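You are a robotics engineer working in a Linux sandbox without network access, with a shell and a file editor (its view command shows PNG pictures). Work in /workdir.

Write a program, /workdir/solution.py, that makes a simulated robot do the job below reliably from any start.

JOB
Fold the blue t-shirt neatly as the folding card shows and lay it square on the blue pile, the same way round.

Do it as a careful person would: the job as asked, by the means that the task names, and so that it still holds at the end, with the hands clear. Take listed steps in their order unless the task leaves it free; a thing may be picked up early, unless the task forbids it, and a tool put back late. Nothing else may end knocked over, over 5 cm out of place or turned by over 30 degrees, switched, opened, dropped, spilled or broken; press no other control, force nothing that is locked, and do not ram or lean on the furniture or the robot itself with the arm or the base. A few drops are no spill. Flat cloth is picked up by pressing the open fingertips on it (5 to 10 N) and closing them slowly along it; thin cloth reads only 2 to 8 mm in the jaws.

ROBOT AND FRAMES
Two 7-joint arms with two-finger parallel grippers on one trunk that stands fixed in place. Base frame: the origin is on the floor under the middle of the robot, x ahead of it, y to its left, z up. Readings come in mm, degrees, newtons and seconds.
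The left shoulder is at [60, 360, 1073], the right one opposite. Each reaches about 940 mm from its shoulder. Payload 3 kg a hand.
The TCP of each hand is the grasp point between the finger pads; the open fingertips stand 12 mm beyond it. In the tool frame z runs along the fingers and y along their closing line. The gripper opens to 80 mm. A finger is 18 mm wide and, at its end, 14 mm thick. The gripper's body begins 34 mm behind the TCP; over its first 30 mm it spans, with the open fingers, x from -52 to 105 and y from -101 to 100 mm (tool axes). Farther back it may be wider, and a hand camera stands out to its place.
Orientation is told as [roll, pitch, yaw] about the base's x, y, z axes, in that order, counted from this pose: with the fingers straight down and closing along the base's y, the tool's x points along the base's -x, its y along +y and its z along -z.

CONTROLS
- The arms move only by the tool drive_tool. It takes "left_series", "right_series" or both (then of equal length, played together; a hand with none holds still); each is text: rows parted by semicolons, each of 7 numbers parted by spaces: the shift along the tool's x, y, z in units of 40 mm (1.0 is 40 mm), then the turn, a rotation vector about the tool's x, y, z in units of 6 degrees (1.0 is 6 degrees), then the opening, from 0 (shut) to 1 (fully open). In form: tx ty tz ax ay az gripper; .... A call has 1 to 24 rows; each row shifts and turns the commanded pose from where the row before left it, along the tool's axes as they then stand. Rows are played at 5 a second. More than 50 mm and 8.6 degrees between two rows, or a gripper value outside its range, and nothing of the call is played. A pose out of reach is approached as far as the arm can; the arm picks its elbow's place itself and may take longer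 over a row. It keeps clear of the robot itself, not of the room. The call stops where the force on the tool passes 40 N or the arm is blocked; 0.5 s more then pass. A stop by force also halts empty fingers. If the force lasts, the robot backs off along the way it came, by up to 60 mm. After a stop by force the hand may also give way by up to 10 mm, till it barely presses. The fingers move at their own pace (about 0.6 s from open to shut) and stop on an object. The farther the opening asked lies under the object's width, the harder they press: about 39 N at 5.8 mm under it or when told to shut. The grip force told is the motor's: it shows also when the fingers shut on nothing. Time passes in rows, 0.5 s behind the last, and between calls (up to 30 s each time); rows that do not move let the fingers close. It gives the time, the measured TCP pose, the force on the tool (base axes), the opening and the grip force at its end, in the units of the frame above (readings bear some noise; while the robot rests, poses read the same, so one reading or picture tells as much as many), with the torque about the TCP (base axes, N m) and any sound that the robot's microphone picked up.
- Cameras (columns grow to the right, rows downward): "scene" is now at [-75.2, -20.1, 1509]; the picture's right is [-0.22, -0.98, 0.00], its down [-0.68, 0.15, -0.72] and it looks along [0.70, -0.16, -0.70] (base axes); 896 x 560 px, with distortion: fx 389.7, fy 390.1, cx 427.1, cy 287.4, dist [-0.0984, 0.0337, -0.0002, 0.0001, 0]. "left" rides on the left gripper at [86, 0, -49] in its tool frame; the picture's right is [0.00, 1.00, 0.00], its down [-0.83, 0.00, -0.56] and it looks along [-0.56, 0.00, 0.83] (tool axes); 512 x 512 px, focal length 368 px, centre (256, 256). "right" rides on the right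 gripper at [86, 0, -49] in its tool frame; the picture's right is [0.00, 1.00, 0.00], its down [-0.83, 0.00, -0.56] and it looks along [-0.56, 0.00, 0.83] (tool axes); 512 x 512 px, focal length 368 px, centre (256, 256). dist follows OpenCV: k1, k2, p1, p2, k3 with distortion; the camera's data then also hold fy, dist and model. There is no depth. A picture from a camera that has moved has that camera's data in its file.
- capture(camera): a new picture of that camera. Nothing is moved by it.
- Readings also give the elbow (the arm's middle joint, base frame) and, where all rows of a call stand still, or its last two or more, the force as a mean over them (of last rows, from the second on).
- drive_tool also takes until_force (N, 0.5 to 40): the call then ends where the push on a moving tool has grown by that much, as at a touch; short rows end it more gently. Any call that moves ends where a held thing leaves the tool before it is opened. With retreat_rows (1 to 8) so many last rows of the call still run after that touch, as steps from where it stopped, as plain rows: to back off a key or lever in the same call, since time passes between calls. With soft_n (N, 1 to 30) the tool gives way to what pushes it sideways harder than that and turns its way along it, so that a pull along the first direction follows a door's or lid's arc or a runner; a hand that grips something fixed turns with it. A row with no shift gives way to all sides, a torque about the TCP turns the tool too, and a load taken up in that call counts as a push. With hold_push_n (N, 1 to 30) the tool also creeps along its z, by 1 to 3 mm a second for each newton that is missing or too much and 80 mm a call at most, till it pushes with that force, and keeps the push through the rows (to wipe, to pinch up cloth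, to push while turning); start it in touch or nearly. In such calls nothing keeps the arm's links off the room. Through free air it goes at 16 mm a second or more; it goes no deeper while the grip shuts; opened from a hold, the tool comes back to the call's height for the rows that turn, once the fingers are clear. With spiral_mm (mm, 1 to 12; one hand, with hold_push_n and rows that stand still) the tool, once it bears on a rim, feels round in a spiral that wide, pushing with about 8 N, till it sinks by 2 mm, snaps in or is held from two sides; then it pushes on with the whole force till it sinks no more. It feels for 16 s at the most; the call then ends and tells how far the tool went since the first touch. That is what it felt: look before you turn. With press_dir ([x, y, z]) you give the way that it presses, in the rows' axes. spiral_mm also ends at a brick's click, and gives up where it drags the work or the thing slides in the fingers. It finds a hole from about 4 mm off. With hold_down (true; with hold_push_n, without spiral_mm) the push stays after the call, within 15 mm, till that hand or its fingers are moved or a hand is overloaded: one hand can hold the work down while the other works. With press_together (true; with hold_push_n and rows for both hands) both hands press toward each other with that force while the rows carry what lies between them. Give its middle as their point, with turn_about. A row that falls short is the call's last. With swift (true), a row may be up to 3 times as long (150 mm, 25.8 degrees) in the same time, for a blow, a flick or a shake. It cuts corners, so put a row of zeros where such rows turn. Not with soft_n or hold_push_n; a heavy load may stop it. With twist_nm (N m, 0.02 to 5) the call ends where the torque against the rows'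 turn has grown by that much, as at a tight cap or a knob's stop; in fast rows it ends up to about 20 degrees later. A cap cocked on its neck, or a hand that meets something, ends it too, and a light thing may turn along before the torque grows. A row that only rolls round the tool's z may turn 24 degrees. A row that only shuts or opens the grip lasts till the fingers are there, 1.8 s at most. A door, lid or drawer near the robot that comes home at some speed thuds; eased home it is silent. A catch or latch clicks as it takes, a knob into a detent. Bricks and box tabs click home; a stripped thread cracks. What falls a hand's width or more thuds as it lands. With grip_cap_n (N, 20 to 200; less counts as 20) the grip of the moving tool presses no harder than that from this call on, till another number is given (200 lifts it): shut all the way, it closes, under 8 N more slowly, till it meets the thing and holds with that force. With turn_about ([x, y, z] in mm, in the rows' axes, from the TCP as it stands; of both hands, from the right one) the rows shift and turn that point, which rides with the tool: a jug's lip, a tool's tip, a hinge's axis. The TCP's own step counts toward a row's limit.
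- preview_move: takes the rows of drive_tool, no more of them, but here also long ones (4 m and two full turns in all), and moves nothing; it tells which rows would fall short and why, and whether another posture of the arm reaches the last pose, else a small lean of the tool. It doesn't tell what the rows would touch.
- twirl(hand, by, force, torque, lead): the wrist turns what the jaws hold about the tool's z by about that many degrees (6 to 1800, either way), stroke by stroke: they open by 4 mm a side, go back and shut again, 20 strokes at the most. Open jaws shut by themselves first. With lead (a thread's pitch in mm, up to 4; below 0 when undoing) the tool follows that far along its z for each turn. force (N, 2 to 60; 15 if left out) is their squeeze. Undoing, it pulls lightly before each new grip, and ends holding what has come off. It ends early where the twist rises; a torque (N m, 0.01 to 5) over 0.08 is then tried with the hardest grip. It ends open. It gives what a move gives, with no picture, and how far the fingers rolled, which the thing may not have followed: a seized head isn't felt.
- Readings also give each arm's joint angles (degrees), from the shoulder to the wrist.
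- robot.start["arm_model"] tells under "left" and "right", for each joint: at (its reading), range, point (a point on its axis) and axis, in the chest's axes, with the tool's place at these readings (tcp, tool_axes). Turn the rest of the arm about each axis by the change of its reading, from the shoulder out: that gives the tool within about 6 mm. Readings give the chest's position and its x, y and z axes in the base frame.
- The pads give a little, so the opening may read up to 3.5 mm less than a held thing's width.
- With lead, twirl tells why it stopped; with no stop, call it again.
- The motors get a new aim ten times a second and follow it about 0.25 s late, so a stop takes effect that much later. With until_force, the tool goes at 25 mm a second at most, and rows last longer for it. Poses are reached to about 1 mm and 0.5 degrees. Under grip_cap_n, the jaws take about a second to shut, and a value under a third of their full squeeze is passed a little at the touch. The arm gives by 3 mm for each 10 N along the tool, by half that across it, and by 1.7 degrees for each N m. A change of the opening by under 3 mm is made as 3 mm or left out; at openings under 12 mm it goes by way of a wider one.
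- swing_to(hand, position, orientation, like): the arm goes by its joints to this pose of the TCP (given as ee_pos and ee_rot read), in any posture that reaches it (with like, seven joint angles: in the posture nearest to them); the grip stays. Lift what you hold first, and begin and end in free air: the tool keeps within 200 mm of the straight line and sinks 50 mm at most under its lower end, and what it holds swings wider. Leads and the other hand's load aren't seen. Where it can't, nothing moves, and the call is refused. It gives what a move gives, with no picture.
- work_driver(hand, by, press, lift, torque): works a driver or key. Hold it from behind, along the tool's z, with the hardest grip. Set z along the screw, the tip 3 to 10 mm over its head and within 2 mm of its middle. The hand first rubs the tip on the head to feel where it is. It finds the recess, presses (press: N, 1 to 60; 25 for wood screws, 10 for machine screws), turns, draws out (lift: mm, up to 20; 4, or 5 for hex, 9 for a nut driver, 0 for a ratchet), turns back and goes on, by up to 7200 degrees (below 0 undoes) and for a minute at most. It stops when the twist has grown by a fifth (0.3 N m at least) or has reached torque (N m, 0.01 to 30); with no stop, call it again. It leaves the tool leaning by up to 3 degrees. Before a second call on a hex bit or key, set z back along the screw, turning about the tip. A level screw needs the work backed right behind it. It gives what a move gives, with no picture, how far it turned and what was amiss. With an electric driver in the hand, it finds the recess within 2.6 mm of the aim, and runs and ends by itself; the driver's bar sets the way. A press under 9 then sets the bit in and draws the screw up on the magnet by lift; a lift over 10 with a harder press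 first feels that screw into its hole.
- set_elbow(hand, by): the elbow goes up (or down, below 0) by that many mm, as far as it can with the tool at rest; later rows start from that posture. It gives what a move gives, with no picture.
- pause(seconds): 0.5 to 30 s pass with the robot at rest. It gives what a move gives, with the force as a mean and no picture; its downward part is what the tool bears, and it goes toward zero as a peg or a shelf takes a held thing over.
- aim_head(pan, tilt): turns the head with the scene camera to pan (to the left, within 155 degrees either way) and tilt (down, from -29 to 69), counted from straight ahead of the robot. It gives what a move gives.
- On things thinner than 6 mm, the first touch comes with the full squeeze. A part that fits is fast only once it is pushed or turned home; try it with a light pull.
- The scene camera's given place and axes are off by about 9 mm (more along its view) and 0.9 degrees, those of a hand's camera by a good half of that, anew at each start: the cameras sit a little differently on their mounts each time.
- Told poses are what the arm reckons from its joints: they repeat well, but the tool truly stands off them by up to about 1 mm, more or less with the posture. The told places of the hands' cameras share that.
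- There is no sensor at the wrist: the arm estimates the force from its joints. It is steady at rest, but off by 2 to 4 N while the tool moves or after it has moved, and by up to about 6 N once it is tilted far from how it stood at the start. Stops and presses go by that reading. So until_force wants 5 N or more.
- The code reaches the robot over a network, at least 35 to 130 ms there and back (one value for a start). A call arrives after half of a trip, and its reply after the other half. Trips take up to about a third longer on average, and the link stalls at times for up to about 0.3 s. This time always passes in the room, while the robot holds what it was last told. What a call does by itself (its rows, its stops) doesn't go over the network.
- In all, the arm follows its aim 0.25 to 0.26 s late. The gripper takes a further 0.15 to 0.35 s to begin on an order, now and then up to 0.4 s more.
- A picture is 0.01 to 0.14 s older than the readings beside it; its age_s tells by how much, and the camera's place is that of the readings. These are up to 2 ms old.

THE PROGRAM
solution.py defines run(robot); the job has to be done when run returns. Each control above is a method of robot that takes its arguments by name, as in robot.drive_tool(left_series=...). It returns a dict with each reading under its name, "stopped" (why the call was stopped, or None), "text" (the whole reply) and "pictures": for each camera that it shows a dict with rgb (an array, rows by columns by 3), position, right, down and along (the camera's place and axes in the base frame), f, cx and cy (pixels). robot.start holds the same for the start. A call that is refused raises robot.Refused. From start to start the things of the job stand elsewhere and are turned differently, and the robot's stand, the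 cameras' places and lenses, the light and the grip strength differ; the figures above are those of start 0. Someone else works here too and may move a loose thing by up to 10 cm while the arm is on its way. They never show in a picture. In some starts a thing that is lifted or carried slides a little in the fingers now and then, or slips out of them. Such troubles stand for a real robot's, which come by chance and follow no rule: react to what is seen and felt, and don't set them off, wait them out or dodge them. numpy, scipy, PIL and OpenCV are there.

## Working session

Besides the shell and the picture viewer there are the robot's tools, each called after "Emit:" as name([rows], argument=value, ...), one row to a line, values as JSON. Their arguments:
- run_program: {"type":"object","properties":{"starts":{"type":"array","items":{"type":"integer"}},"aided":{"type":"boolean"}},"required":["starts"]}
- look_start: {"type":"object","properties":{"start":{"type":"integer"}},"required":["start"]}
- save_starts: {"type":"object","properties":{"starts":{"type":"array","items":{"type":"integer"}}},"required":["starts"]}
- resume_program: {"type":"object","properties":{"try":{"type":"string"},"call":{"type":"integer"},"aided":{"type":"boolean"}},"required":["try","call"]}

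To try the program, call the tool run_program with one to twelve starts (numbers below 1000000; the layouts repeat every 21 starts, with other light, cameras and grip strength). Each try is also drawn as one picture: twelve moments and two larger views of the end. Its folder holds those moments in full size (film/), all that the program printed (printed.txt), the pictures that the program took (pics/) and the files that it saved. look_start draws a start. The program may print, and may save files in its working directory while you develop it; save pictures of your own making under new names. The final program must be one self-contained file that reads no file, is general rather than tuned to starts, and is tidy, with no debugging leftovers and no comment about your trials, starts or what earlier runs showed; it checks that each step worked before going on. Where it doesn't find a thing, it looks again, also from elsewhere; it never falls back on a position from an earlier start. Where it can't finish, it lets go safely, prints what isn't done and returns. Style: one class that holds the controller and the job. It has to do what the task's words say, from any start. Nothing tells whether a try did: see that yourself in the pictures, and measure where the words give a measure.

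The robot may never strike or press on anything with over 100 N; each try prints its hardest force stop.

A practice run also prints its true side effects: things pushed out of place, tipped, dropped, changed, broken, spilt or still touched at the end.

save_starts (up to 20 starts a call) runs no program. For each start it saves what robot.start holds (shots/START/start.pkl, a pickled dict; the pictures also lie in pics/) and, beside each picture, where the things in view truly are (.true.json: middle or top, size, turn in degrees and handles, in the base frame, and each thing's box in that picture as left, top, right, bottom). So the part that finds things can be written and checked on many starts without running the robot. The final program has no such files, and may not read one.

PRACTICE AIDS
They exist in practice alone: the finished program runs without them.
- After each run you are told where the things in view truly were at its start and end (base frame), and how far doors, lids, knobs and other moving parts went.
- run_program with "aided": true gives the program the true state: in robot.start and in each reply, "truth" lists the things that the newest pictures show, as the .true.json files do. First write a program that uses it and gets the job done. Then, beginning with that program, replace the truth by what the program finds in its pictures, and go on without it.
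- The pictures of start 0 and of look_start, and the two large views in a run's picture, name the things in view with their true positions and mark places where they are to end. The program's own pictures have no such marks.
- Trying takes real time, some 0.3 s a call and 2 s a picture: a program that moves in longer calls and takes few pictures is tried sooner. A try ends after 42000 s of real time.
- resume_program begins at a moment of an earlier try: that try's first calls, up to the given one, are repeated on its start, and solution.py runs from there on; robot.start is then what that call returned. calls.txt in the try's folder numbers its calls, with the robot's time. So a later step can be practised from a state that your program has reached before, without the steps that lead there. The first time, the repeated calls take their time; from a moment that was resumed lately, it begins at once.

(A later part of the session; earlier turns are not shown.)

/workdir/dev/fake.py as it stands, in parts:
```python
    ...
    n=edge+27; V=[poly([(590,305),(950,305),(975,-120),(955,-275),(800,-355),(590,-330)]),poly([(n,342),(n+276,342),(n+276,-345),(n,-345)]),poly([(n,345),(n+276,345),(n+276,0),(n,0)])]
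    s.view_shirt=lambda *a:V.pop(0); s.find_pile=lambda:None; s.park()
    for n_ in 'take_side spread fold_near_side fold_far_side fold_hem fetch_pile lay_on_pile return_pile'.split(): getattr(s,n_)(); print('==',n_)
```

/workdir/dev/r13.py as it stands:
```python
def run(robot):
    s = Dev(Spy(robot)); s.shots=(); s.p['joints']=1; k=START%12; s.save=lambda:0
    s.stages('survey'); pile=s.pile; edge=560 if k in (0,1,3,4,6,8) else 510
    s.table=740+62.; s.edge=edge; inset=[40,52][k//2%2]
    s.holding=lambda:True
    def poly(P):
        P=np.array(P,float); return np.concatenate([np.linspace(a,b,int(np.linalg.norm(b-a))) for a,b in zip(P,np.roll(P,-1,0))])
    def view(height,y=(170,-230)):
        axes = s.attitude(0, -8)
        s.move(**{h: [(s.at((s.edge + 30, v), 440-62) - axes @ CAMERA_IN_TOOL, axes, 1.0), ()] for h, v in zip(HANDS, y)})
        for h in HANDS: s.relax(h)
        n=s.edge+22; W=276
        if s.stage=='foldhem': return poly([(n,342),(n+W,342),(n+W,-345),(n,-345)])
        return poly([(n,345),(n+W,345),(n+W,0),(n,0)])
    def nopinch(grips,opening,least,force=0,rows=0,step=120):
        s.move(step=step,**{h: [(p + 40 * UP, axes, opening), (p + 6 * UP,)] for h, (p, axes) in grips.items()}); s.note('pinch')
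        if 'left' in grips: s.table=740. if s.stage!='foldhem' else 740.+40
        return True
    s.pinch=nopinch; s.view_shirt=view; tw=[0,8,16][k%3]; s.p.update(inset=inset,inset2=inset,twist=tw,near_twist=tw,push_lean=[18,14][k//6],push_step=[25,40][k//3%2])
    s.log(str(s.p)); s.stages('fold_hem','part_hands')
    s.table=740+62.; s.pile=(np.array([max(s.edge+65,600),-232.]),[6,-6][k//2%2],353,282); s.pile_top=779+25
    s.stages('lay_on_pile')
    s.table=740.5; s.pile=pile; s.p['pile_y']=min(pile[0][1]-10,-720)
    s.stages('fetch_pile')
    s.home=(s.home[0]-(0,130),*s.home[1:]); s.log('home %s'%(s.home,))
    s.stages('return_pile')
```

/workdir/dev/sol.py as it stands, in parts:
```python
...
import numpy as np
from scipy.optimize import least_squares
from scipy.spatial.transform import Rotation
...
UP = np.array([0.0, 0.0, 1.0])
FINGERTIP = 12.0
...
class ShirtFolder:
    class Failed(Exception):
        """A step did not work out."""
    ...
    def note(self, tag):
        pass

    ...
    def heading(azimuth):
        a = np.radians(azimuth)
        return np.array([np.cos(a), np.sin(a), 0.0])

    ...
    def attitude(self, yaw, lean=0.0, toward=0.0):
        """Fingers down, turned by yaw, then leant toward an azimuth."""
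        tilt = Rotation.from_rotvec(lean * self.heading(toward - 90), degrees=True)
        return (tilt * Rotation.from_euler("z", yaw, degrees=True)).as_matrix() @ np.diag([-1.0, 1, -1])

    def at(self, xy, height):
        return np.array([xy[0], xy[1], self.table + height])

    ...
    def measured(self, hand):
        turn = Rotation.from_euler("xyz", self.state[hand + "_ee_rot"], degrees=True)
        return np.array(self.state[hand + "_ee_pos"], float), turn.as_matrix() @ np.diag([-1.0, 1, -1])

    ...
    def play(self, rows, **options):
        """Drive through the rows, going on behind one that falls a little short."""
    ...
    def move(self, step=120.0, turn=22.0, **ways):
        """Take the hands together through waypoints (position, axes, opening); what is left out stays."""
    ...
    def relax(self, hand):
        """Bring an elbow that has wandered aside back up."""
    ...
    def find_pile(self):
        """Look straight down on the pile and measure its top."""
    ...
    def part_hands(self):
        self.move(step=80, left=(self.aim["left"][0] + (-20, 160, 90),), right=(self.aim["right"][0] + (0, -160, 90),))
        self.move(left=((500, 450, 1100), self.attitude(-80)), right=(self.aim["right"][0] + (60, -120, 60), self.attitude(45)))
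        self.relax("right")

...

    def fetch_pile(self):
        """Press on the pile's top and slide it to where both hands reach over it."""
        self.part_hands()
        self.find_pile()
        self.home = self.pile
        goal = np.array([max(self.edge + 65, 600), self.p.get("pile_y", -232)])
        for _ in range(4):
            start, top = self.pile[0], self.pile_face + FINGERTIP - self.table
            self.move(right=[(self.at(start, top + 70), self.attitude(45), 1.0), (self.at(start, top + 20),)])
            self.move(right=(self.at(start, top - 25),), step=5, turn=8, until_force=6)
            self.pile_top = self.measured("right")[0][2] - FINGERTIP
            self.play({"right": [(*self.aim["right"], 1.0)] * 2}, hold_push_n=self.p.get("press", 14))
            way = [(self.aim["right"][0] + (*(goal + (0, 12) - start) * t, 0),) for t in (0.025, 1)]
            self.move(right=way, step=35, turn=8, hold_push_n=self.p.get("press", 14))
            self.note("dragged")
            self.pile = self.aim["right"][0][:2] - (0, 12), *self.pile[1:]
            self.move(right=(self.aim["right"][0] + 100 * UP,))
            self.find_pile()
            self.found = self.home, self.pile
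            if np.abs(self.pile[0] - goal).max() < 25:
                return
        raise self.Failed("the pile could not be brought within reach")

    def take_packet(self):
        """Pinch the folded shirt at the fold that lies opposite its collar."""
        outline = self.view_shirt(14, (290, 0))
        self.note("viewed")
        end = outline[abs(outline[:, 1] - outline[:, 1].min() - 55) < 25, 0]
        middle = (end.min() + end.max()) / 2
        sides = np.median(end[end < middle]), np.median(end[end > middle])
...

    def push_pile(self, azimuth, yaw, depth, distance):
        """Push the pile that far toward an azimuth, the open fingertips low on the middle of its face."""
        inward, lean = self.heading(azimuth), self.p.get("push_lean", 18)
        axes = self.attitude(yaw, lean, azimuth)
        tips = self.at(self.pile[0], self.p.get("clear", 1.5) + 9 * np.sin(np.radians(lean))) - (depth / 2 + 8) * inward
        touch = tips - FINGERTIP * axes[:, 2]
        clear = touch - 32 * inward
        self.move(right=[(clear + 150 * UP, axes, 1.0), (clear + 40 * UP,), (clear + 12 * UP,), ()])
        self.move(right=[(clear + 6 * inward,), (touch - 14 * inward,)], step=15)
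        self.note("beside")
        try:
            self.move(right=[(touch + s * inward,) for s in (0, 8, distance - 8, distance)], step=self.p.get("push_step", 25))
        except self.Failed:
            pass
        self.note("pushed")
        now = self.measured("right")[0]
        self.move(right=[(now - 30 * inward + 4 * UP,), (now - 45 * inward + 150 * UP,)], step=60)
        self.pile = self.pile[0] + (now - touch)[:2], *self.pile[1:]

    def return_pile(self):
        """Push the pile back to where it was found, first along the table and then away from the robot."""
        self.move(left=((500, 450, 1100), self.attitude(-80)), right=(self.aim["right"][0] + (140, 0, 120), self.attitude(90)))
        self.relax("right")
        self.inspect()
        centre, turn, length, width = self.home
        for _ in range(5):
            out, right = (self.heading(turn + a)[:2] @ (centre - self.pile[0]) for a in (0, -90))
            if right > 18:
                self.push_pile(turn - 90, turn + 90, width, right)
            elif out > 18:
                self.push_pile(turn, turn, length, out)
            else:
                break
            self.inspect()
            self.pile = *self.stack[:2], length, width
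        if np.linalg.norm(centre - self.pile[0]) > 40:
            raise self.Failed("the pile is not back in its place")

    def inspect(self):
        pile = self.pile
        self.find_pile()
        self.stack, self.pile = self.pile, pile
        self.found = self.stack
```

```bash
cd /workdir; cat > dev/ed.py <<'E'
import re
s=open('/workdir/dev/sol.py').read()
def rep(a,b,n=1):
    global s
    assert s.count(a)>=1,a
    s=s.replace(a,b) if n==0 else s.replace(a,b,n)
def swap(name,new):
    global s
    m=re.search(r'    def %s\(.*?(?=\n    def |\n    @static|\n    # ---|\Z)'%name,s,re.S); assert m,name
    s=s[:m.start()]+new.strip('\n')+'\n'+s[m.end():]
def done(): open('/workdir/dev/sol.py','w').write(s)
E
python - <<'E'
exec(open('dev/ed.py').read())
rep("from scipy.optimize import","from scipy.interpolate import CubicHermiteSpline\nfrom scipy.optimize import")
swap('fetch_pile','''
    def fetch_pile(self):
        """Press on the pile's top and slide it to where both hands reach over it.

        Its near half must stay borne by the table, so it is turned toward the left arm instead of drawn closer.
        """
        self.part_hands()
        self.find_pile()
        self.home = self.pile
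        goal, turn, press = np.array([self.edge + 112, self.p.get("pile_y", -245)]), 15, 14
        for _ in range(4):
            start, top = self.pile[0], self.pile_face + FINGERTIP - self.table
            self.move(right=[(self.at(start, top + 70), self.attitude(45), 1.0), (self.at(start, top + 20),)])
            self.move(right=(self.at(start, top - 25),), step=5, turn=8, until_force=6)
            self.pile_top = self.measured("right")[0][2] - FINGERTIP
            self.play({"right": [(*self.aim["right"], 1.0)] * 2}, hold_push_n=press)
            way = [(self.aim["right"][0] + (*(1.02 * t * (goal - start)), 0), self.attitude(45 + t * (turn - self.pile[1])))
                   for t in (0.005, 0.02, 0.055, 1)]
            self.move(right=way, step=32, turn=8, hold_push_n=press)
            self.note("dragged")
            self.pile = self.aim["right"][0][:2], *self.pile[1:]
            self.move(step=45, right=(self.aim["right"][0] + 90 * UP,))
            self.find_pile()
            self.found = self.home, self.pile
            out, left = self.pile[0] - goal
            if -12 < out < 20 and abs(left) < 22 and abs(self.pile[1] - turn) < 7:
                return
        raise self.Failed("the pile could not be brought within reach")
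''')
swap('push_pile','''
    def push_pile(self, face, depth, goal, turn):
        """Push the pile ahead of the open fingertips, which bear low on a face, along a curve to a place and turn."""
        lean = self.p.get("push_lean", 16)
        start, distance = self.pile[0], np.linalg.norm(goal - self.pile[0])
        curve = CubicHermiteSpline((0, 1), (start, goal), [distance * self.heading(a + face)[:2] for a in (self.pile[1], turn)])

        def behind(t, gap=0.0, height=0.0):
            azimuth = self.azimuth(curve(t, 1))
            axes = self.attitude(azimuth - 2 * face, lean, azimuth)
            tips = self.at(curve(t), height + 1.5 + 9 * np.sin(np.radians(lean))) - (depth / 2 + 9 + gap) * self.heading(azimuth)
            return tips - FINGERTIP * axes[:, 2], axes, 1.0

        self.move(right=[behind(0, 32, height) for height in (150, 40, 12, 12)])
        self.move(right=[behind(0, 26), behind(0, 12)], step=15)
        self.note("beside")
        way = [behind(t) for t in (0, *np.linspace(8 / distance, 1, 2 + int(distance / 28)))]
        try:
            self.move(right=way, step=30)
        except self.Failed:
            pass
        self.note("pushed")
        now = self.measured("right")[0]
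        t = np.clip(np.linalg.norm(now - way[0][0]) / np.linalg.norm(way[-1][0] - way[0][0]), 0, 1)
        self.pile = curve(t), *self.pile[1:]
        self.move(right=[behind(t, 30, 4), behind(t, 45, 150)], step=60)
''')
swap('return_pile','''
    def return_pile(self):
        """Steer the pile back to where it was found, and make up what is missing by straight pushes."""
        self.move(left=((500, 450, 1100), self.attitude(-80)), right=(self.aim["right"][0] + (140, 0, 120), self.attitude(90)))
        self.relax("right")
        self.inspect()
        centre, turn, length, width = self.home
        for _ in range(5):
            ahead, aside = (self.heading(self.pile[1] + face)[:2] for face in (0, -90))
            out, right = np.array([ahead, aside]) @ (centre - self.pile[0])
            if right > 250:
                self.push_pile(-90, width, centre, turn)
            elif right > 20:
                self.push_pile(-90, width, self.pile[0] + right * aside, self.pile[1])
            elif out > 20:
                self.push_pile(0, length, self.pile[0] + out * ahead, self.pile[1])
            else:
                break
            self.inspect()
            self.pile = self.stack
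        if np.linalg.norm(centre - self.pile[0]) > 40:
            raise self.Failed("the pile is not back in its place")
''')
done()
r=open('dev/r13.py').read()
r=r.replace("(np.array([max(s.edge+65,600),-232.]),[6,-6][k//2%2],353,282)","(np.array([s.edge+[112,130][k//3%2],-245.-[0,20][k//3%2]]),[15,21,9][k%3],353,282)")
r=r.replace("s.p['pile_y']=min(pile[0][1]-10,-720)","s.p['pile_y']=-670")
r=r.replace("s.home=(s.home[0]-(0,130),*s.home[1:])","s.home=(np.array([s.pile[0][0]+55,-930]),*s.home[1:])")
open('dev/r13.py','w').write(r)
E
cat dev/sol.py dev/hook.py dev/r13.py > solution.py; sed -i "s/s.find_pile=lambda:None/s.find_pile=lambda:setattr(s,'pile',(s.pile[0],15. if s.pile[0][1]>-400 else 3.,353,282))/" dev/fake.py; python dev/fake.py 2>&1 | grep -A30 "== fold_hem" | head -70 | pr -2 -t -w 150
```

```text
== fold_hem								   pinched 19.6 [604 279 760] [ 604 -311  760]
dragged 72.5 [ 500  450 1100] [ 670 -236  787]				   peeled 22.1 [ 870  331 1270] [ 870 -297 1270]
== fetch_pile								   dragged back 25.6 [455 331 995] [ 455 -297 1005]
viewed 73.4 [ 500  450 1100] [ 670 -236	 877]				   laid 28.5 [784 318 766] [ 784 -284  766]
pinched 78.6 [ 748  288 1000] [627  28 762]				   opened 29.2 [784 318 766] [ 784 -284	 766]
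pinched 84.0 [ 748  288 1000] [627  28 762]				   == fold_far_side
pinched 89.0 [815  28 761] [625	 28 768]				   viewed 30.7 [823 318 881] [ 823 -284	 881]
pinched 94.4 [815  28 761] [625	 28 768]				   --
lifted 96.9 [ 815   81 1131] [ 625   76 1130]				   == fold_hem
carried 100.4 [ 725 -125 1174] [ 781 -310 1175]				   dragged 72.9 [ 500  450 1100] [ 619 -236  787]
laid 103.7 [ 492 -191  810] [ 541 -374	809]				   == fetch_pile
opened 104.4 [ 492 -191	 810] [ 541 -374  809]				   viewed 73.8 [ 500  450 1100] [ 619 -236  877]
== lay_on_pile								   pinched 79.0 [ 698  288 1000] [579  28 761]
beside 110.2 [ 500  450 1100] [627 -77 756]				   pinched 84.4 [ 698  288 1000] [579  28 761]
pushed 114.5 [ 500  450 1100] [ 762 -527  756]				   pinched 89.4 [768  28 759] [577  28 768]
== return_pile								   pinched 94.8 [768  28 759] [577  28 768]
pinched 5.4 [846  61 762] [ 657 -215  756]				   lifted 97.3 [ 768   82 1131] [ 577	75 1131]
== take_side								   carried 100.8 [ 675 -123 1175] [ 729 -308 1176]
hanging 8.7 [ 640  182 1490] [ 640 -363 1490]				   laid 104.1 [ 440 -188  811] [ 490 -372  810]
spread 12.0 [499 283 776] [ 387 -251  776]				   opened 104.8 [ 440 -188  811] [ 489 -372  810]
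== spread								   == lay_on_pile
opened 15.2 [671 283 768] [ 811 -251  768]				   beside 110.6 [ 500  450 1100] [576 -77 756]
== fold_near_side							   pushed 114.9 [ 500  450 1100] [ 762 -527  756]
viewed 16.7 [671 283 883] [ 811 -251  883]				   == return_pile
```

Emit:
run_program(starts=[0,1,2,3,4,5,6,7,8,9,10,11], aided=true)

```text
start 0: the program ran to its end; ended at 88 s after 51 calls; force stops 0; side effects: gown pile was pushed out of place; picture: runs/029_start0/film.png
truly, at the start (base frame, mm): blue t-shirt middle [755.0, -169.0, 755.0], its own corners (two of the hem, then the upper outer ends) [[814.0, 105.0, 755.0], [786.0, 92.0, 742.0], [859.0, -56.0, 771.0], [624.0, -208.0, 751.0]], the middle of its top edge [786.0, -319.0, 747.0], 32% lying open
truly, at the end (base frame, mm): blue t-shirt middle [755.0, -169.0, 755.0], its own corners (two of the hem, then the upper outer ends) [[814.0, 105.0, 755.0], [786.0, 92.0, 742.0], [859.0, -56.0, 771.0], [624.0, -208.0, 751.0]], the middle of its top edge [786.0, -319.0, 747.0], 32% lying open; folded blue t-shirt middle [749.0, -925.0, 769.0], turned -86.0 degrees; folded blue t-shirt middle [756.0, -926.0, 749.0], turned -87.0 degrees

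start 1: the program ran to its end; ended at 88 s after 53 calls; force stops 0; side effects: gown pile was pushed out of place; picture: runs/029_start1/film.png
truly, at the start (base frame, mm): blue t-shirt middle [750.0, -189.0, 755.0], its own corners (two of the hem, then the upper outer ends) [[829.0, 80.0, 755.0], [800.0, 69.0, 742.0], [863.0, -84.0, 771.0], [617.0, -219.0, 751.0]], the middle of its top edge [770.0, -341.0, 747.0], 32% lying open
truly, at the end (base frame, mm): blue t-shirt middle [750.0, -189.0, 755.0], its own corners (two of the hem, then the upper outer ends) [[829.0, 80.0, 755.0], [800.0, 69.0, 742.0], [863.0, -84.0, 771.0], [617.0, -219.0, 751.0]], the middle of its top edge [770.0, -341.0, 747.0], 32% lying open; folded blue t-shirt middle [734.0, -927.0, 769.0], turned -89.0 degrees; folded blue t-shirt middle [741.0, -932.0, 749.0], turned -91.0 degrees

start 2: the program ran to its end; ended at 97 s after 67 calls; force stops 3, the hardest at 40 N; side effects: gown pile was pushed out of place; picture: runs/029_start2/film.png
truly, at the start (base frame, mm): blue t-shirt middle [661.0, -207.0, 755.0], its own corners (two of the hem, then the upper outer ends) [[732.0, 64.0, 755.0], [703.0, 53.0, 742.0], [770.0, -99.0, 771.0], [528.0, -241.0, 751.0]], the middle of its top edge [685.0, -358.0, 747.0], 32% lying open
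truly, at the end (base frame, mm): blue t-shirt middle [661.0, -207.0, 755.0], its own corners (two of the hem, then the upper outer ends) [[732.0, 64.0, 755.0], [703.0, 53.0, 742.0], [770.0, -99.0, 771.0], [528.0, -241.0, 751.0]], the middle of its top edge [685.0, -358.0, 747.0], 32% lying open; folded blue t-shirt middle [719.0, -913.0, 769.0], turned -70.0 degrees; folded blue t-shirt middle [723.0, -922.0, 749.0], turned -72.0 degrees; folding card middle [1025.0, -736.0, 879.0], turned -88.0 degrees

start 3: the program ran to its end; ended at 87 s after 51 calls; force stops 0; side effects: gown pile was pushed out of place; picture: runs/029_start3/film.png
truly, at the start (base frame, mm): blue t-shirt middle [777.0, -188.0, 755.0], its own corners (two of the hem, then the upper outer ends) [[853.0, 82.0, 755.0], [824.0, 71.0, 742.0], [888.0, -82.0, 771.0], [644.0, -219.0, 751.0]], the middle of its top edge [799.0, -340.0, 747.0], 32% lying open
truly, at the end (base frame, mm): blue t-shirt middle [777.0, -188.0, 755.0], its own corners (two of the hem, then the upper outer ends) [[853.0, 82.0, 755.0], [824.0, 71.0, 742.0], [888.0, -82.0, 771.0], [644.0, -219.0, 751.0]], the middle of its top edge [799.0, -340.0, 747.0], 32% lying open; folded blue t-shirt middle [737.0, -923.0, 769.0], turned -89.0 degrees; folded blue t-shirt middle [744.0, -928.0, 749.0], turned -91.0 degrees

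start 4: the program ran to its end; ended at 85 s after 53 calls; force stops 0; side effects: gown pile was pushed out of place; picture: runs/029_start4/film.png
truly, at the start (base frame, mm): blue t-shirt middle [745.0, -171.0, 755.0], its own corners (two of the hem, then the upper outer ends) [[781.0, 108.0, 755.0], [754.0, 93.0, 742.0], [840.0, -49.0, 771.0], [618.0, -220.0, 751.0]], the middle of its top edge [788.0, -317.0, 747.0], 32% lying open
truly, at the end (base frame, mm): blue t-shirt middle [745.0, -171.0, 755.0], its own corners (two of the hem, then the upper outer ends) [[781.0, 108.0, 755.0], [754.0, 93.0, 742.0], [840.0, -49.0, 771.0], [618.0, -220.0, 751.0]], the middle of its top edge [788.0, -317.0, 747.0], 32% lying open; folded blue t-shirt middle [739.0, -923.0, 769.0], turned -84.0 degrees; folded blue t-shirt middle [745.0, -922.0, 749.0], turned -86.0 degrees

start 5: the program ran to its end; ended at 117 s after 81 calls; force stops 1, the hardest at 40 N; side effects: gown pile was pushed out of place; picture: runs/029_start5/film.png
truly, at the start (base frame, mm): blue t-shirt middle [717.0, -244.0, 755.0], its own corners (two of the hem, then the upper outer ends) [[774.0, 31.0, 755.0], [746.0, 18.0, 742.0], [821.0, -130.0, 771.0], [587.0, -285.0, 751.0]], the middle of its top edge [749.0, -394.0, 747.0], 32% lying open
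truly, at the end (base frame, mm): blue t-shirt middle [717.0, -244.0, 755.0], its own corners (two of the hem, then the upper outer ends) [[774.0, 31.0, 755.0], [746.0, 18.0, 742.0], [821.0, -130.0, 771.0], [587.0, -284.0, 751.0]], the middle of its top edge [749.0, -394.0, 747.0], 32% lying open; folded blue t-shirt middle [700.0, -918.0, 769.0], turned -71.0 degrees; folded blue t-shirt middle [704.0, -925.0, 749.0], turned -73.0 degrees

start 6: the program ran to its end; ended at 83 s after 51 calls; force stops 0; side effects: gown pile was pushed out of place; picture: runs/029_start6/film.png
truly, at the start (base frame, mm): blue t-shirt middle [779.0, -184.0, 755.0], its own corners (two of the hem, then the upper outer ends) [[844.0, 89.0, 755.0], [815.0, 77.0, 742.0], [885.0, -73.0, 771.0], [647.0, -221.0, 751.0]], the middle of its top edge [806.0, -335.0, 747.0], 32% lying open
truly, at the end (base frame, mm): blue t-shirt middle [779.0, -184.0, 755.0], its own corners (two of the hem, then the upper outer ends) [[844.0, 89.0, 755.0], [815.0, 77.0, 742.0], [885.0, -73.0, 771.0], [647.0, -221.0, 751.0]], the middle of its top edge [806.0, -335.0, 747.0], 32% lying open; folded blue t-shirt middle [739.0, -927.0, 769.0], turned -93.0 degrees; folded blue t-shirt middle [746.0, -934.0, 749.0], turned -94.0 degrees

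start 7: the program ran to its end; ended at 117 s after 78 calls; force stops 0; side effects: gown pile was pushed out of place; picture: runs/029_start7/film.png
truly, at the start (base frame, mm): blue t-shirt middle [676.0, -253.0, 755.0], its own corners (two of the hem, then the upper outer ends) [[750.0, 17.0, 755.0], [721.0, 6.0, 742.0], [786.0, -146.0, 771.0], [543.0, -285.0, 751.0]], the middle of its top edge [698.0, -404.0, 747.0], 32% lying open
truly, at the end (base frame, mm): blue t-shirt middle [675.0, -253.0, 755.0], its own corners (two of the hem, then the upper outer ends) [[750.0, 17.0, 755.0], [721.0, 6.0, 742.0], [786.0, -146.0, 771.0], [543.0, -285.0, 751.0]], the middle of its top edge [698.0, -404.0, 747.0], 31% lying open; folded blue t-shirt middle [697.0, -923.0, 769.0], turned -74.0 degrees; folded blue t-shirt middle [702.0, -927.0, 749.0], turned -75.0 degrees

start 8: the program ran to its end; ended at 88 s after 53 calls; force stops 0; side effects: gown pile was pushed out of place; picture: runs/029_start8/film.png
truly, at the start (base frame, mm): blue t-shirt middle [745.0, -171.0, 755.0], its own corners (two of the hem, then the upper outer ends) [[782.0, 107.0, 755.0], [755.0, 92.0, 742.0], [840.0, -50.0, 771.0], [618.0, -221.0, 751.0]], the middle of its top edge [788.0, -318.0, 747.0], 32% lying open
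truly, at the end (base frame, mm): blue t-shirt middle [745.0, -171.0, 755.0], its own corners (two of the hem, then the upper outer ends) [[782.0, 107.0, 755.0], [755.0, 92.0, 742.0], [840.0, -50.0, 771.0], [618.0, -221.0, 751.0]], the middle of its top edge [788.0, -318.0, 747.0], 32% lying open; folded blue t-shirt middle [732.0, -928.0, 769.0], turned -88.0 degrees; folded blue t-shirt middle [738.0, -930.0, 749.0], turned -90.0 degrees

start 9: the program ran to its end; ended at 96 s after 53 calls; force stops 0; side effects: gown pile was pushed out of place; picture: runs/029_start9/film.png
truly, at the start (base frame, mm): blue t-shirt middle [729.0, -206.0, 755.0], its own corners (two of the hem, then the upper outer ends) [[778.0, 71.0, 755.0], [750.0, 57.0, 742.0], [829.0, -89.0, 771.0], [599.0, -249.0, 751.0]], the middle of its top edge [765.0, -354.0, 747.0], 32% lying open
truly, at the end (base frame, mm): blue t-shirt middle [729.0, -206.0, 755.0], its own corners (two of the hem, then the upper outer ends) [[778.0, 71.0, 755.0], [750.0, 57.0, 742.0], [829.0, -89.0, 771.0], [599.0, -249.0, 751.0]], the middle of its top edge [765.0, -354.0, 747.0], 32% lying open; folded blue t-shirt middle [687.0, -929.0, 769.0], turned -88.0 degrees; folded blue t-shirt middle [693.0, -931.0, 749.0], turned -90.0 degrees

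start 10: the program ran to its end; ended at 91 s after 51 calls; force stops 0; side effects: gown pile was pushed out of place; picture: runs/029_start10/film.png
truly, at the start (base frame, mm): blue t-shirt middle [760.0, -206.0, 755.0], its own corners (two of the hem, then the upper outer ends) [[842.0, 62.0, 755.0], [813.0, 52.0, 742.0], [874.0, -102.0, 771.0], [626.0, -234.0, 751.0]], the middle of its top edge [778.0, -358.0, 747.0], 32% lying open; folded blue t-shirt middle [710.0, -654.0, 769.0], turned -89.0 degrees; folded blue t-shirt middle [716.0, -662.0, 749.0], turned -91.0 degrees
truly, at the end (base frame, mm): blue t-shirt middle [760.0, -206.0, 755.0], its own corners (two of the hem, then the upper outer ends) [[842.0, 62.0, 755.0], [813.0, 52.0, 742.0], [874.0, -102.0, 771.0], [626.0, -234.0, 751.0]], the middle of its top edge [778.0, -358.0, 747.0], 32% lying open; folded blue t-shirt middle [691.0, -927.0, 769.0], turned -89.0 degrees; folded blue t-shirt middle [700.0, -930.0, 749.0], turned -91.0 degrees

start 11: the program ran to its end; ended at 116 s after 78 calls; force stops 1, the hardest at 40 N; side effects: gown pile was pushed out of place; picture: runs/029_start11/film.png
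truly, at the start (base frame, mm): blue t-shirt middle [711.0, -231.0, 755.0], its own corners (two of the hem, then the upper outer ends) [[756.0, 47.0, 755.0], [729.0, 32.0, 742.0], [809.0, -112.0, 771.0], [582.0, -276.0, 751.0]], the middle of its top edge [749.0, -378.0, 747.0], 32% lying open
truly, at the end (base frame, mm): blue t-shirt middle [711.0, -231.0, 755.0], its own corners (two of the hem, then the upper outer ends) [[756.0, 47.0, 755.0], [729.0, 32.0, 742.0], [809.0, -112.0, 771.0], [582.0, -276.0, 751.0]], the middle of its top edge [749.0, -378.0, 747.0], 32% lying open; folded blue t-shirt middle [696.0, -920.0, 769.0], turned -72.0 degrees; folded blue t-shirt middle [699.0, -925.0, 749.0], turned -74.0 degrees
```

```bash
cd /workdir; for k in 0 1 2 3 4 5 6 7 8 9 10 11; do echo "-- $k"; grep -E "STOP|SHORT|Failed|Error|pushed|dragged|home|found \(\(\(|carried" runs/029_start$k/log.txt | sed -e 's/ own\[.*top[0-9]*//; s/ box[^ ]*//; s/folded blue //g; s/ w[0-9.]*//g; s/\(\.[0-9]\)[0-9]*/\1/g; s/folding.*//' | cut -c1-200; done
```

```text
-- 0
20 carried t45.1 L[726,-128,1203] R[784,-322,1204] J[30,41,24,54,-58,67,-6][-7,35,1,54,33,92,-114] @05:15
33 dragged t66.1 L[502,448,1102] R[675,-671,788] J[-14,-18,3,134,1,65,-92][-26,47,-2,92,2,41,-84] F[7,-3,17] [688,-669,767]/-78.0 [694,-671,749]/-80.0 @05:16
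   SHORT call 34 {'right': ([675.0, -671.0, 878.0], [670.0, -668.0, 865.0])} None
   found ((([ 761.8, -706. ]), 3.7, 352.4, 281.2), (([ 683.4, -677.6]), 13.4, 355.7, 285.8))
home (array([ 738.4, -930. ]), 3.7, 352.4, 281.2)
46 pushed t81.8 L[500,451,1100] R[728,-778,755] J[-14,-18,2,134,1,64,-92][-32,66,2,64,-25,42,-107] F[1,0,-1] [749,-925,769]/-86.0 [756,-926,749]/-87.0 
-- 1
20 carried t43.2 L[713,-122,1203] R[791,-311,1201] J[28,40,27,54,-54,70,-8][3,36,-16,53,43,93,-124] @05:15
34 dragged t65.8 L[501,449,1103] R[675,-670,787] J[-14,-18,2,134,0,65,-92][-56,55,36,90,-39,48,-65] F[11,1,16] [677,-669,767]/-78.0 [682,-670,749]/-80.0 
   SHORT call 35 {'right': ([675.0, -670.0, 877.0], [670.0, -670.0, 865.0])} None
   found ((([ 777.1, -671.5]), 0.0, 350.0, 282.0), (([ 682.2, -669.5]), 12.6, 352.1, 282.6))
home (array([ 737.2, -930. ]), 0.0, 350.0, 282.0)
48 pushed t83.6 L[500,451,1100] R[736,-777,756] J[-14,-18,2,134,1,64,-92][-42,71,23,57,-48,52,-96] F[-1,0,-2] [734,-927,769]/-89.0 [741,-932,749]/-91.0 
-- 2
20 carried t39.0 L[690,-146,1205] R[722,-323,1204] J[20,33,30,67,-36,54,-30][8,16,-15,82,30,81,-111] @05:15
33 dragged t58.4 L[502,450,1100] R[625,-669,789] J[-1,-18,-10,134,-4,64,-89][-25,40,-4,105,4,35,-90] F[9,-7,14] [641,-673,767]/-78.0 [646,-673,749]/-81.0 
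   found ((([ 706.1, -718.7]), 1.2, 351.0, 283.6), (([ 635.7, -674.9]), 11.6, 353.6, 283.6))
home (array([ 690.7, -930. ]), 1.2, 351.0, 283.6)
   STOP call 46 drive_tool stopped in row 9 (right hand): the force on the tool passed its limit at 40 N (the readings are from after the stop); the commanded pose is now the me
   SHORT call 46 {'right': ([687.0, -775.0, 756.0], [634.0, -663.0, 756.0])} stopped in row 9 (right hand): the force on the tool passed its limit at 40 N (the readings are from after the stop); the c
46 pushed t73.5 L[499,450,1101] R[634,-663,756] J[-1,-19,-10,134,-4,64,-89][-28,43,-1,108,-37,21,-99] F[-1,-3,2] [681,-805,769]/-74.0 [685,-809,749]/-76.0 
   STOP call 54 drive_tool stopped in row 7 (right hand): the force on the tool passed its limit at 40 N (the readings are from after the stop); the commanded pose is now the me
   SHORT call 54 {'right': ([666.0, -776.0, 756.0], [659.0, -751.0, 756.0])} stopped in row 7 (right hand): the force on the tool passed its limit at 40 N (the readings are from after the stop); the c
54 pushed t82.7 L[499,450,1101] R[659,-751,756] J[-1,-19,-10,134,-4,64,-89][-36,52,3,92,-33,26,-112] F[0,-3,4] [709,-892,769]/-72.0 [713,-898,749]/-74.0 
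   STOP call 61 drive_tool stopped in row 2 (right hand): the force on the tool passed its limit at 40 N (the readings are from after the stop); the commanded pose is now the me
   SHORT call 61 {'right': ([652.0, -736.0, 756.0], [648.0, -725.0, 756.0])} stopped in row 2 (right hand): the force on the tool passed its limit at 40 N (the readings are from after the stop); the c
62 pushed t91.5 L[499,450,1101] R[666,-775,756] J[-1,-19,-10,134,-4,64,-89][-38,54,4,88,-31,27,-117] F[1,-2,-1] [719,-913,769]/-70.0 [723,-922,749]/-72.0 
-- 3
20 carried t46.4 L[744,-159,1200] R[796,-333,1201] J[31,43,20,54,-62,54,3][-6,35,-2,56,39,89,-119] @05:15
33 dragged t67.1 L[499,450,1102] R[676,-669,787] J[-15,-19,3,134,1,65,-92][-22,47,-6,92,6,41,-90] F[7,0,16] [676,-671,767]/-76.0 [681,-673,749]/-79.0 @05:16
   SHORT call 34 {'right': ([676.0, -669.0, 877.0], [670.0, -669.0, 866.0])} None
   found ((([ 785. , -671.5]), 0.0, 358.0, 286.0), (([ 681. , -674.1]), 14.0, 355.3, 284.9))
home (array([ 736., -930.]), 0.0, 358.0, 286.0)
46 pushed t82.6 L[499,451,1100] R[735,-775,757] J[-15,-18,3,134,1,64,-92][-28,67,-2,61,-20,45,-105] F[0,-1,1] [737,-923,769]/-89.0 [744,-928,749]/-91.0 
-- 4
21 carried t44.5 L[729,-142,1203] R[808,-329,1205] J[38,40,8,55,-45,58,-4][-1,36,-9,53,41,87,-128] @05:15
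34 dragged t64.5 L[501,449,1102] R[674,-672,788] J[6,-19,-16,134,-6,65,-86][-10,49,-20,92,23,43,-95] F[7,-4,16] [680,-669,767]/-78.0 [685,-670,749]/-80.0 
   found ((([ 768.1, -701.3]), 4.8, 353.4, 285.7), (([ 680.9, -673.4]), 12.2, 351.1, 281.0))
home (array([ 735.9, -930. ]), 4.8, 353.4, 285.7)
47 pushed t80.3 L[499,452,1100] R[723,-775,755] J[6,-19,-16,134,-6,64,-87][-21,65,-13,68,-6,38,-116] F[0,-1,0] [739,-923,769]/-84.0 [745,-922,749]/-86.0 
-- 5
22 carried t47.5 L[707,-153,1204] R[743,-352,1206] J[26,37,24,60,-33,54,-32][8,22,-19,73,31,85,-113] @05:15
   STOP call 35 drive_tool stopped in row 2 (right hand): the force on the tool passed its limit at 40 N (the readings are from after the stop); the commanded pose is now the me
36 dragged t69.3 L[500,449,1101] R[624,-670,788] J[4,-19,-14,134,-5,64,-87][-19,41,-10,104,12,36,-95] F[7,-2,15] [634,-669,767]/-75.0 [639,-673,749]/-77.0 @05:16
45 dragged t78.9 L[500,449,1102] R[625,-668,788] J[4,-19,-14,134,-5,64,-87][-20,41,-8,104,10,36,-81] F[3,8,13] [627,-701,768]/-74.0 [632,-706,749]/-76.0 @05:17
54 dragged t88.5 L[500,449,1102] R[623,-672,788] J[4,-19,-14,134,-5,65,-87][-21,41,-8,104,9,36,-78] F[0,-7,13] [627,-667,767]/-76.0 [631,-671,749]/-79.0 @05:17
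63 dragged t97.6 L[500,450,1102] R[625,-668,788] J[4,-19,-14,134,-5,65,-87][-23,40,-6,105,7,35,-81] F[1,6,16] [625,-700,767]/-74.0 [630,-706,749]/-76.0 @05:18
    raise self.Failed("the pile could not be broughtithin reach")
<run_path>.ShirtFolder.Failed: the pile could not be broughtithin reach
home (array([ 677.6, -930. ]), 1.1, 352.8, 282.9)
76 pushed t112.7 L[498,451,1100] R[645,-778,756] J[3,-19,-14,134,-5,64,-88][-38,52,3,92,-32,25,-116] F[1,0,2] [700,-918,769]/-71.0 [704,-925,749]/-73.0 
-- 6
20 carried t43.5 L[726,-140,1203] R[781,-312,1204] J[33,40,17,54,-52,62,-7][-5,36,-2,52,38,94,-114] @05:15
33 dragged t63.0 L[499,449,1103] R[675,-669,788] J[-4,-19,-7,134,-3,65,-89][-22,47,-5,92,6,41,-93] F[8,4,14] [684,-676,767]/-78.0 [689,-677,749]/-81.0 @05:16
   found ((([ 767.5, -647.8]), -2.9, 352.3, 283.8), (([ 682.5, -670.1]), 12.1, 351.1, 282.1))
home (array([ 737.5, -930. ]), -2.9, 352.3, 283.8)
46 pushed t78.6 L[500,451,1100] R[746,-776,757] J[-4,-18,-7,134,-2,64,-90][-28,72,-1,50,-14,52,-108] F[-2,1,1] [739,-927,769]/-93.0 [746,-934,749]/-94.0 
-- 7
20 carried t45.3 L[669,-132,1205] R[737,-299,1206] J[26,36,31,60,-46,72,-14][2,24,-7,69,28,89,-118] @05:15
33 dragged t66.3 L[498,450,1103] R[625,-670,788] J[-5,-19,-6,134,-2,65,-89][-25,40,-4,104,5,35,-91] F[7,0,16] [629,-668,767]/-78.0 [634,-669,749]/-81.0 @05:16
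42 dragged t75.9 L[498,450,1102] R[624,-669,788] J[-5,-19,-6,134,-2,65,-89][-26,40,-3,105,4,35,-79] F[1,5,13] [633,-701,767]/-76.0 [638,-704,749]/-78.0 @05:16
51 dragged t86.3 L[498,450,1102] R[623,-672,788] J[-5,-19,-6,134,-2,65,-89][-26,40,-4,105,4,35,-76] F[2,-3,14] [622,-663,767]/-76.0 [627,-667,749]/-78.0 @05:17
60 dragged t95.9 L[498,450,1102] R[624,-668,788] J[-5,-19,-6,134,-2,65,-89][-27,40,-2,105,2,35,-77] F[0,6,12] [631,-696,767]/-75.0 [636,-700,749]/-77.0 @05:18
    raise self.Failed("the pile could not be broughtithin reach")
<run_path>.ShirtFolder.Failed: the pile could not be broughtithin reach
home (array([ 687.1, -930. ]), 0.0, 354.0, 283.0)
73 pushed t111.7 L[500,450,1100] R[653,-780,757] J[-5,-18,-6,134,-2,64,-90][-39,53,5,88,-26,30,-121] F[1,2,1] [697,-923,769]/-74.0 [702,-927,749]/-75.0 
-- 8
20 carried t43.4 L[737,-134,1202] R[775,-335,1203] J[25,42,28,53,-47,60,-26][8,33,-25,58,47,94,-114] @05:15
34 dragged t67.2 L[499,450,1101] R[676,-669,788] J[-3,-19,-8,134,-3,64,-89][-55,54,34,90,-37,47,-65] F[10,1,16] [673,-664,767]/-77.0 [678,-665,749]/-80.0 
   SHORT call 35 {'right': ([676.0, -669.0, 878.0], [670.0, -670.0, 867.0])} None
   found ((([ 766.3, -660.9]), 1.0, 349.9, 281.4), (([ 680.3, -669.5]), 13.0, 358.0, 286.6))
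home (array([ 735.3, -930. ]), 1.0, 349.9, 281.4)
48 pushed t84.0 L[500,451,1099] R[732,-778,756] J[-3,-19,-8,134,-3,64,-89][-43,71,23,57,-43,53,-101] F[2,2,0] [732,-928,769]/-88.0 [738,-930,749]/-90.0 
-- 9
20 carried t48.7 L[694,-148,1203] R[753,-340,1205] J[34,39,18,54,-43,68,-17][6,26,-16,66,32,89,-117] @05:15
34 dragged t72.2 L[500,450,1100] R[624,-671,788] J[4,-19,-14,134,-5,65,-88][-57,46,30,103,-33,40,-67] F[9,-4,15] [630,-672,767]/-76.0 [635,-676,749]/-79.0 @05:16
   found ((([ 750.2, -746.1]), 1.8, 350.5, 281.6), (([ 630.7, -673.6]), 14.1, 350.5, 281.3))
home (array([ 685.7, -930. ]), 1.8, 350.5, 281.6)
48 pushed t91.3 L[500,450,1100] R[680,-779,757] J[4,-19,-14,134,-5,65,-88][-55,64,32,76,-55,48,-94] F[1,0,0] [687,-929,769]/-88.0 [693,-931,749]/-90.0 
-- 10
20 carried t45.1 L[686,-152,1204] R[755,-316,1204] J[30,40,26,53,-46,70,-15][-4,28,0,62,25,91,-117] @05:15
33 dragged t66.8 L[501,448,1101] R[625,-669,787] J[-3,-18,-8,134,-3,64,-89][-27,40,-2,104,2,35,-90] F[7,3,16] [630,-670,767]/-76.0 [637,-672,749]/-79.0 
   found ((([ 712., -655.]), 0.0, 355.0, 283.0), (([ 632.2, -673.7]), 14.1, 352.4, 282.8))
home (array([ 687.2, -930. ]), 0.0, 355.0, 283.0)
46 pushed t85.8 L[500,451,1100] R[687,-776,757] J[-3,-18,-8,134,-3,64,-89][-34,59,2,76,-22,39,-106] F[0,-1,0] [691,-927,769]/-89.0 [700,-930,749]/-91.0 
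-- 11
20 carried t45.0 L[709,-163,1206] R[742,-341,1205] J[25,40,29,55,-37,57,-31][7,21,-16,74,31,84,-112] @05:15
33 dragged t65.1 L[499,449,1102] R[624,-670,788] J[-3,-19,-8,134,-3,65,-89][-22,40,-7,105,8,35,-89] F[8,0,15] [631,-668,767]/-76.0 [636,-671,749]/-79.0 @05:16
42 dragged t74.8 L[499,449,1102] R[626,-669,788] J[-3,-19,-8,134,-3,65,-89][-23,40,-6,104,6,35,-80] F[3,5,14] [627,-701,767]/-73.0 [632,-707,749]/-76.0 @05:16
51 dragged t85.2 L[499,450,1102] R[624,-672,788] J[-3,-19,-8,134,-3,65,-89][-23,40,-6,104,6,35,-75] F[0,-6,13] [623,-670,767]/-76.0 [628,-674,749]/-78.0 @05:17
60 dragged t94.6 L[499,450,1102] R[626,-668,788] J[-3,-19,-8,134,-3,65,-89][-25,40,-4,104,4,35,-78] F[3,4,13] [622,-701,767]/-74.0 [626,-706,749]/-76.0 @05:17
    raise self.Failed("the pile could not be broughtithin reach")
<run_path>.ShirtFolder.Failed: the pile could not be broughtithin reach
home (array([ 677.1, -930. ]), 4.7, 354.0, 284.2)
73 pushed t110.9 L[499,451,1100] R[647,-778,756] J[-3,-18,-8,134,-3,65,-89][-39,52,5,90,-26,28,-122] F[2,0,0] [696,-920,769]/-72.0 [699,-925,749]/-74.0 @05:18
```

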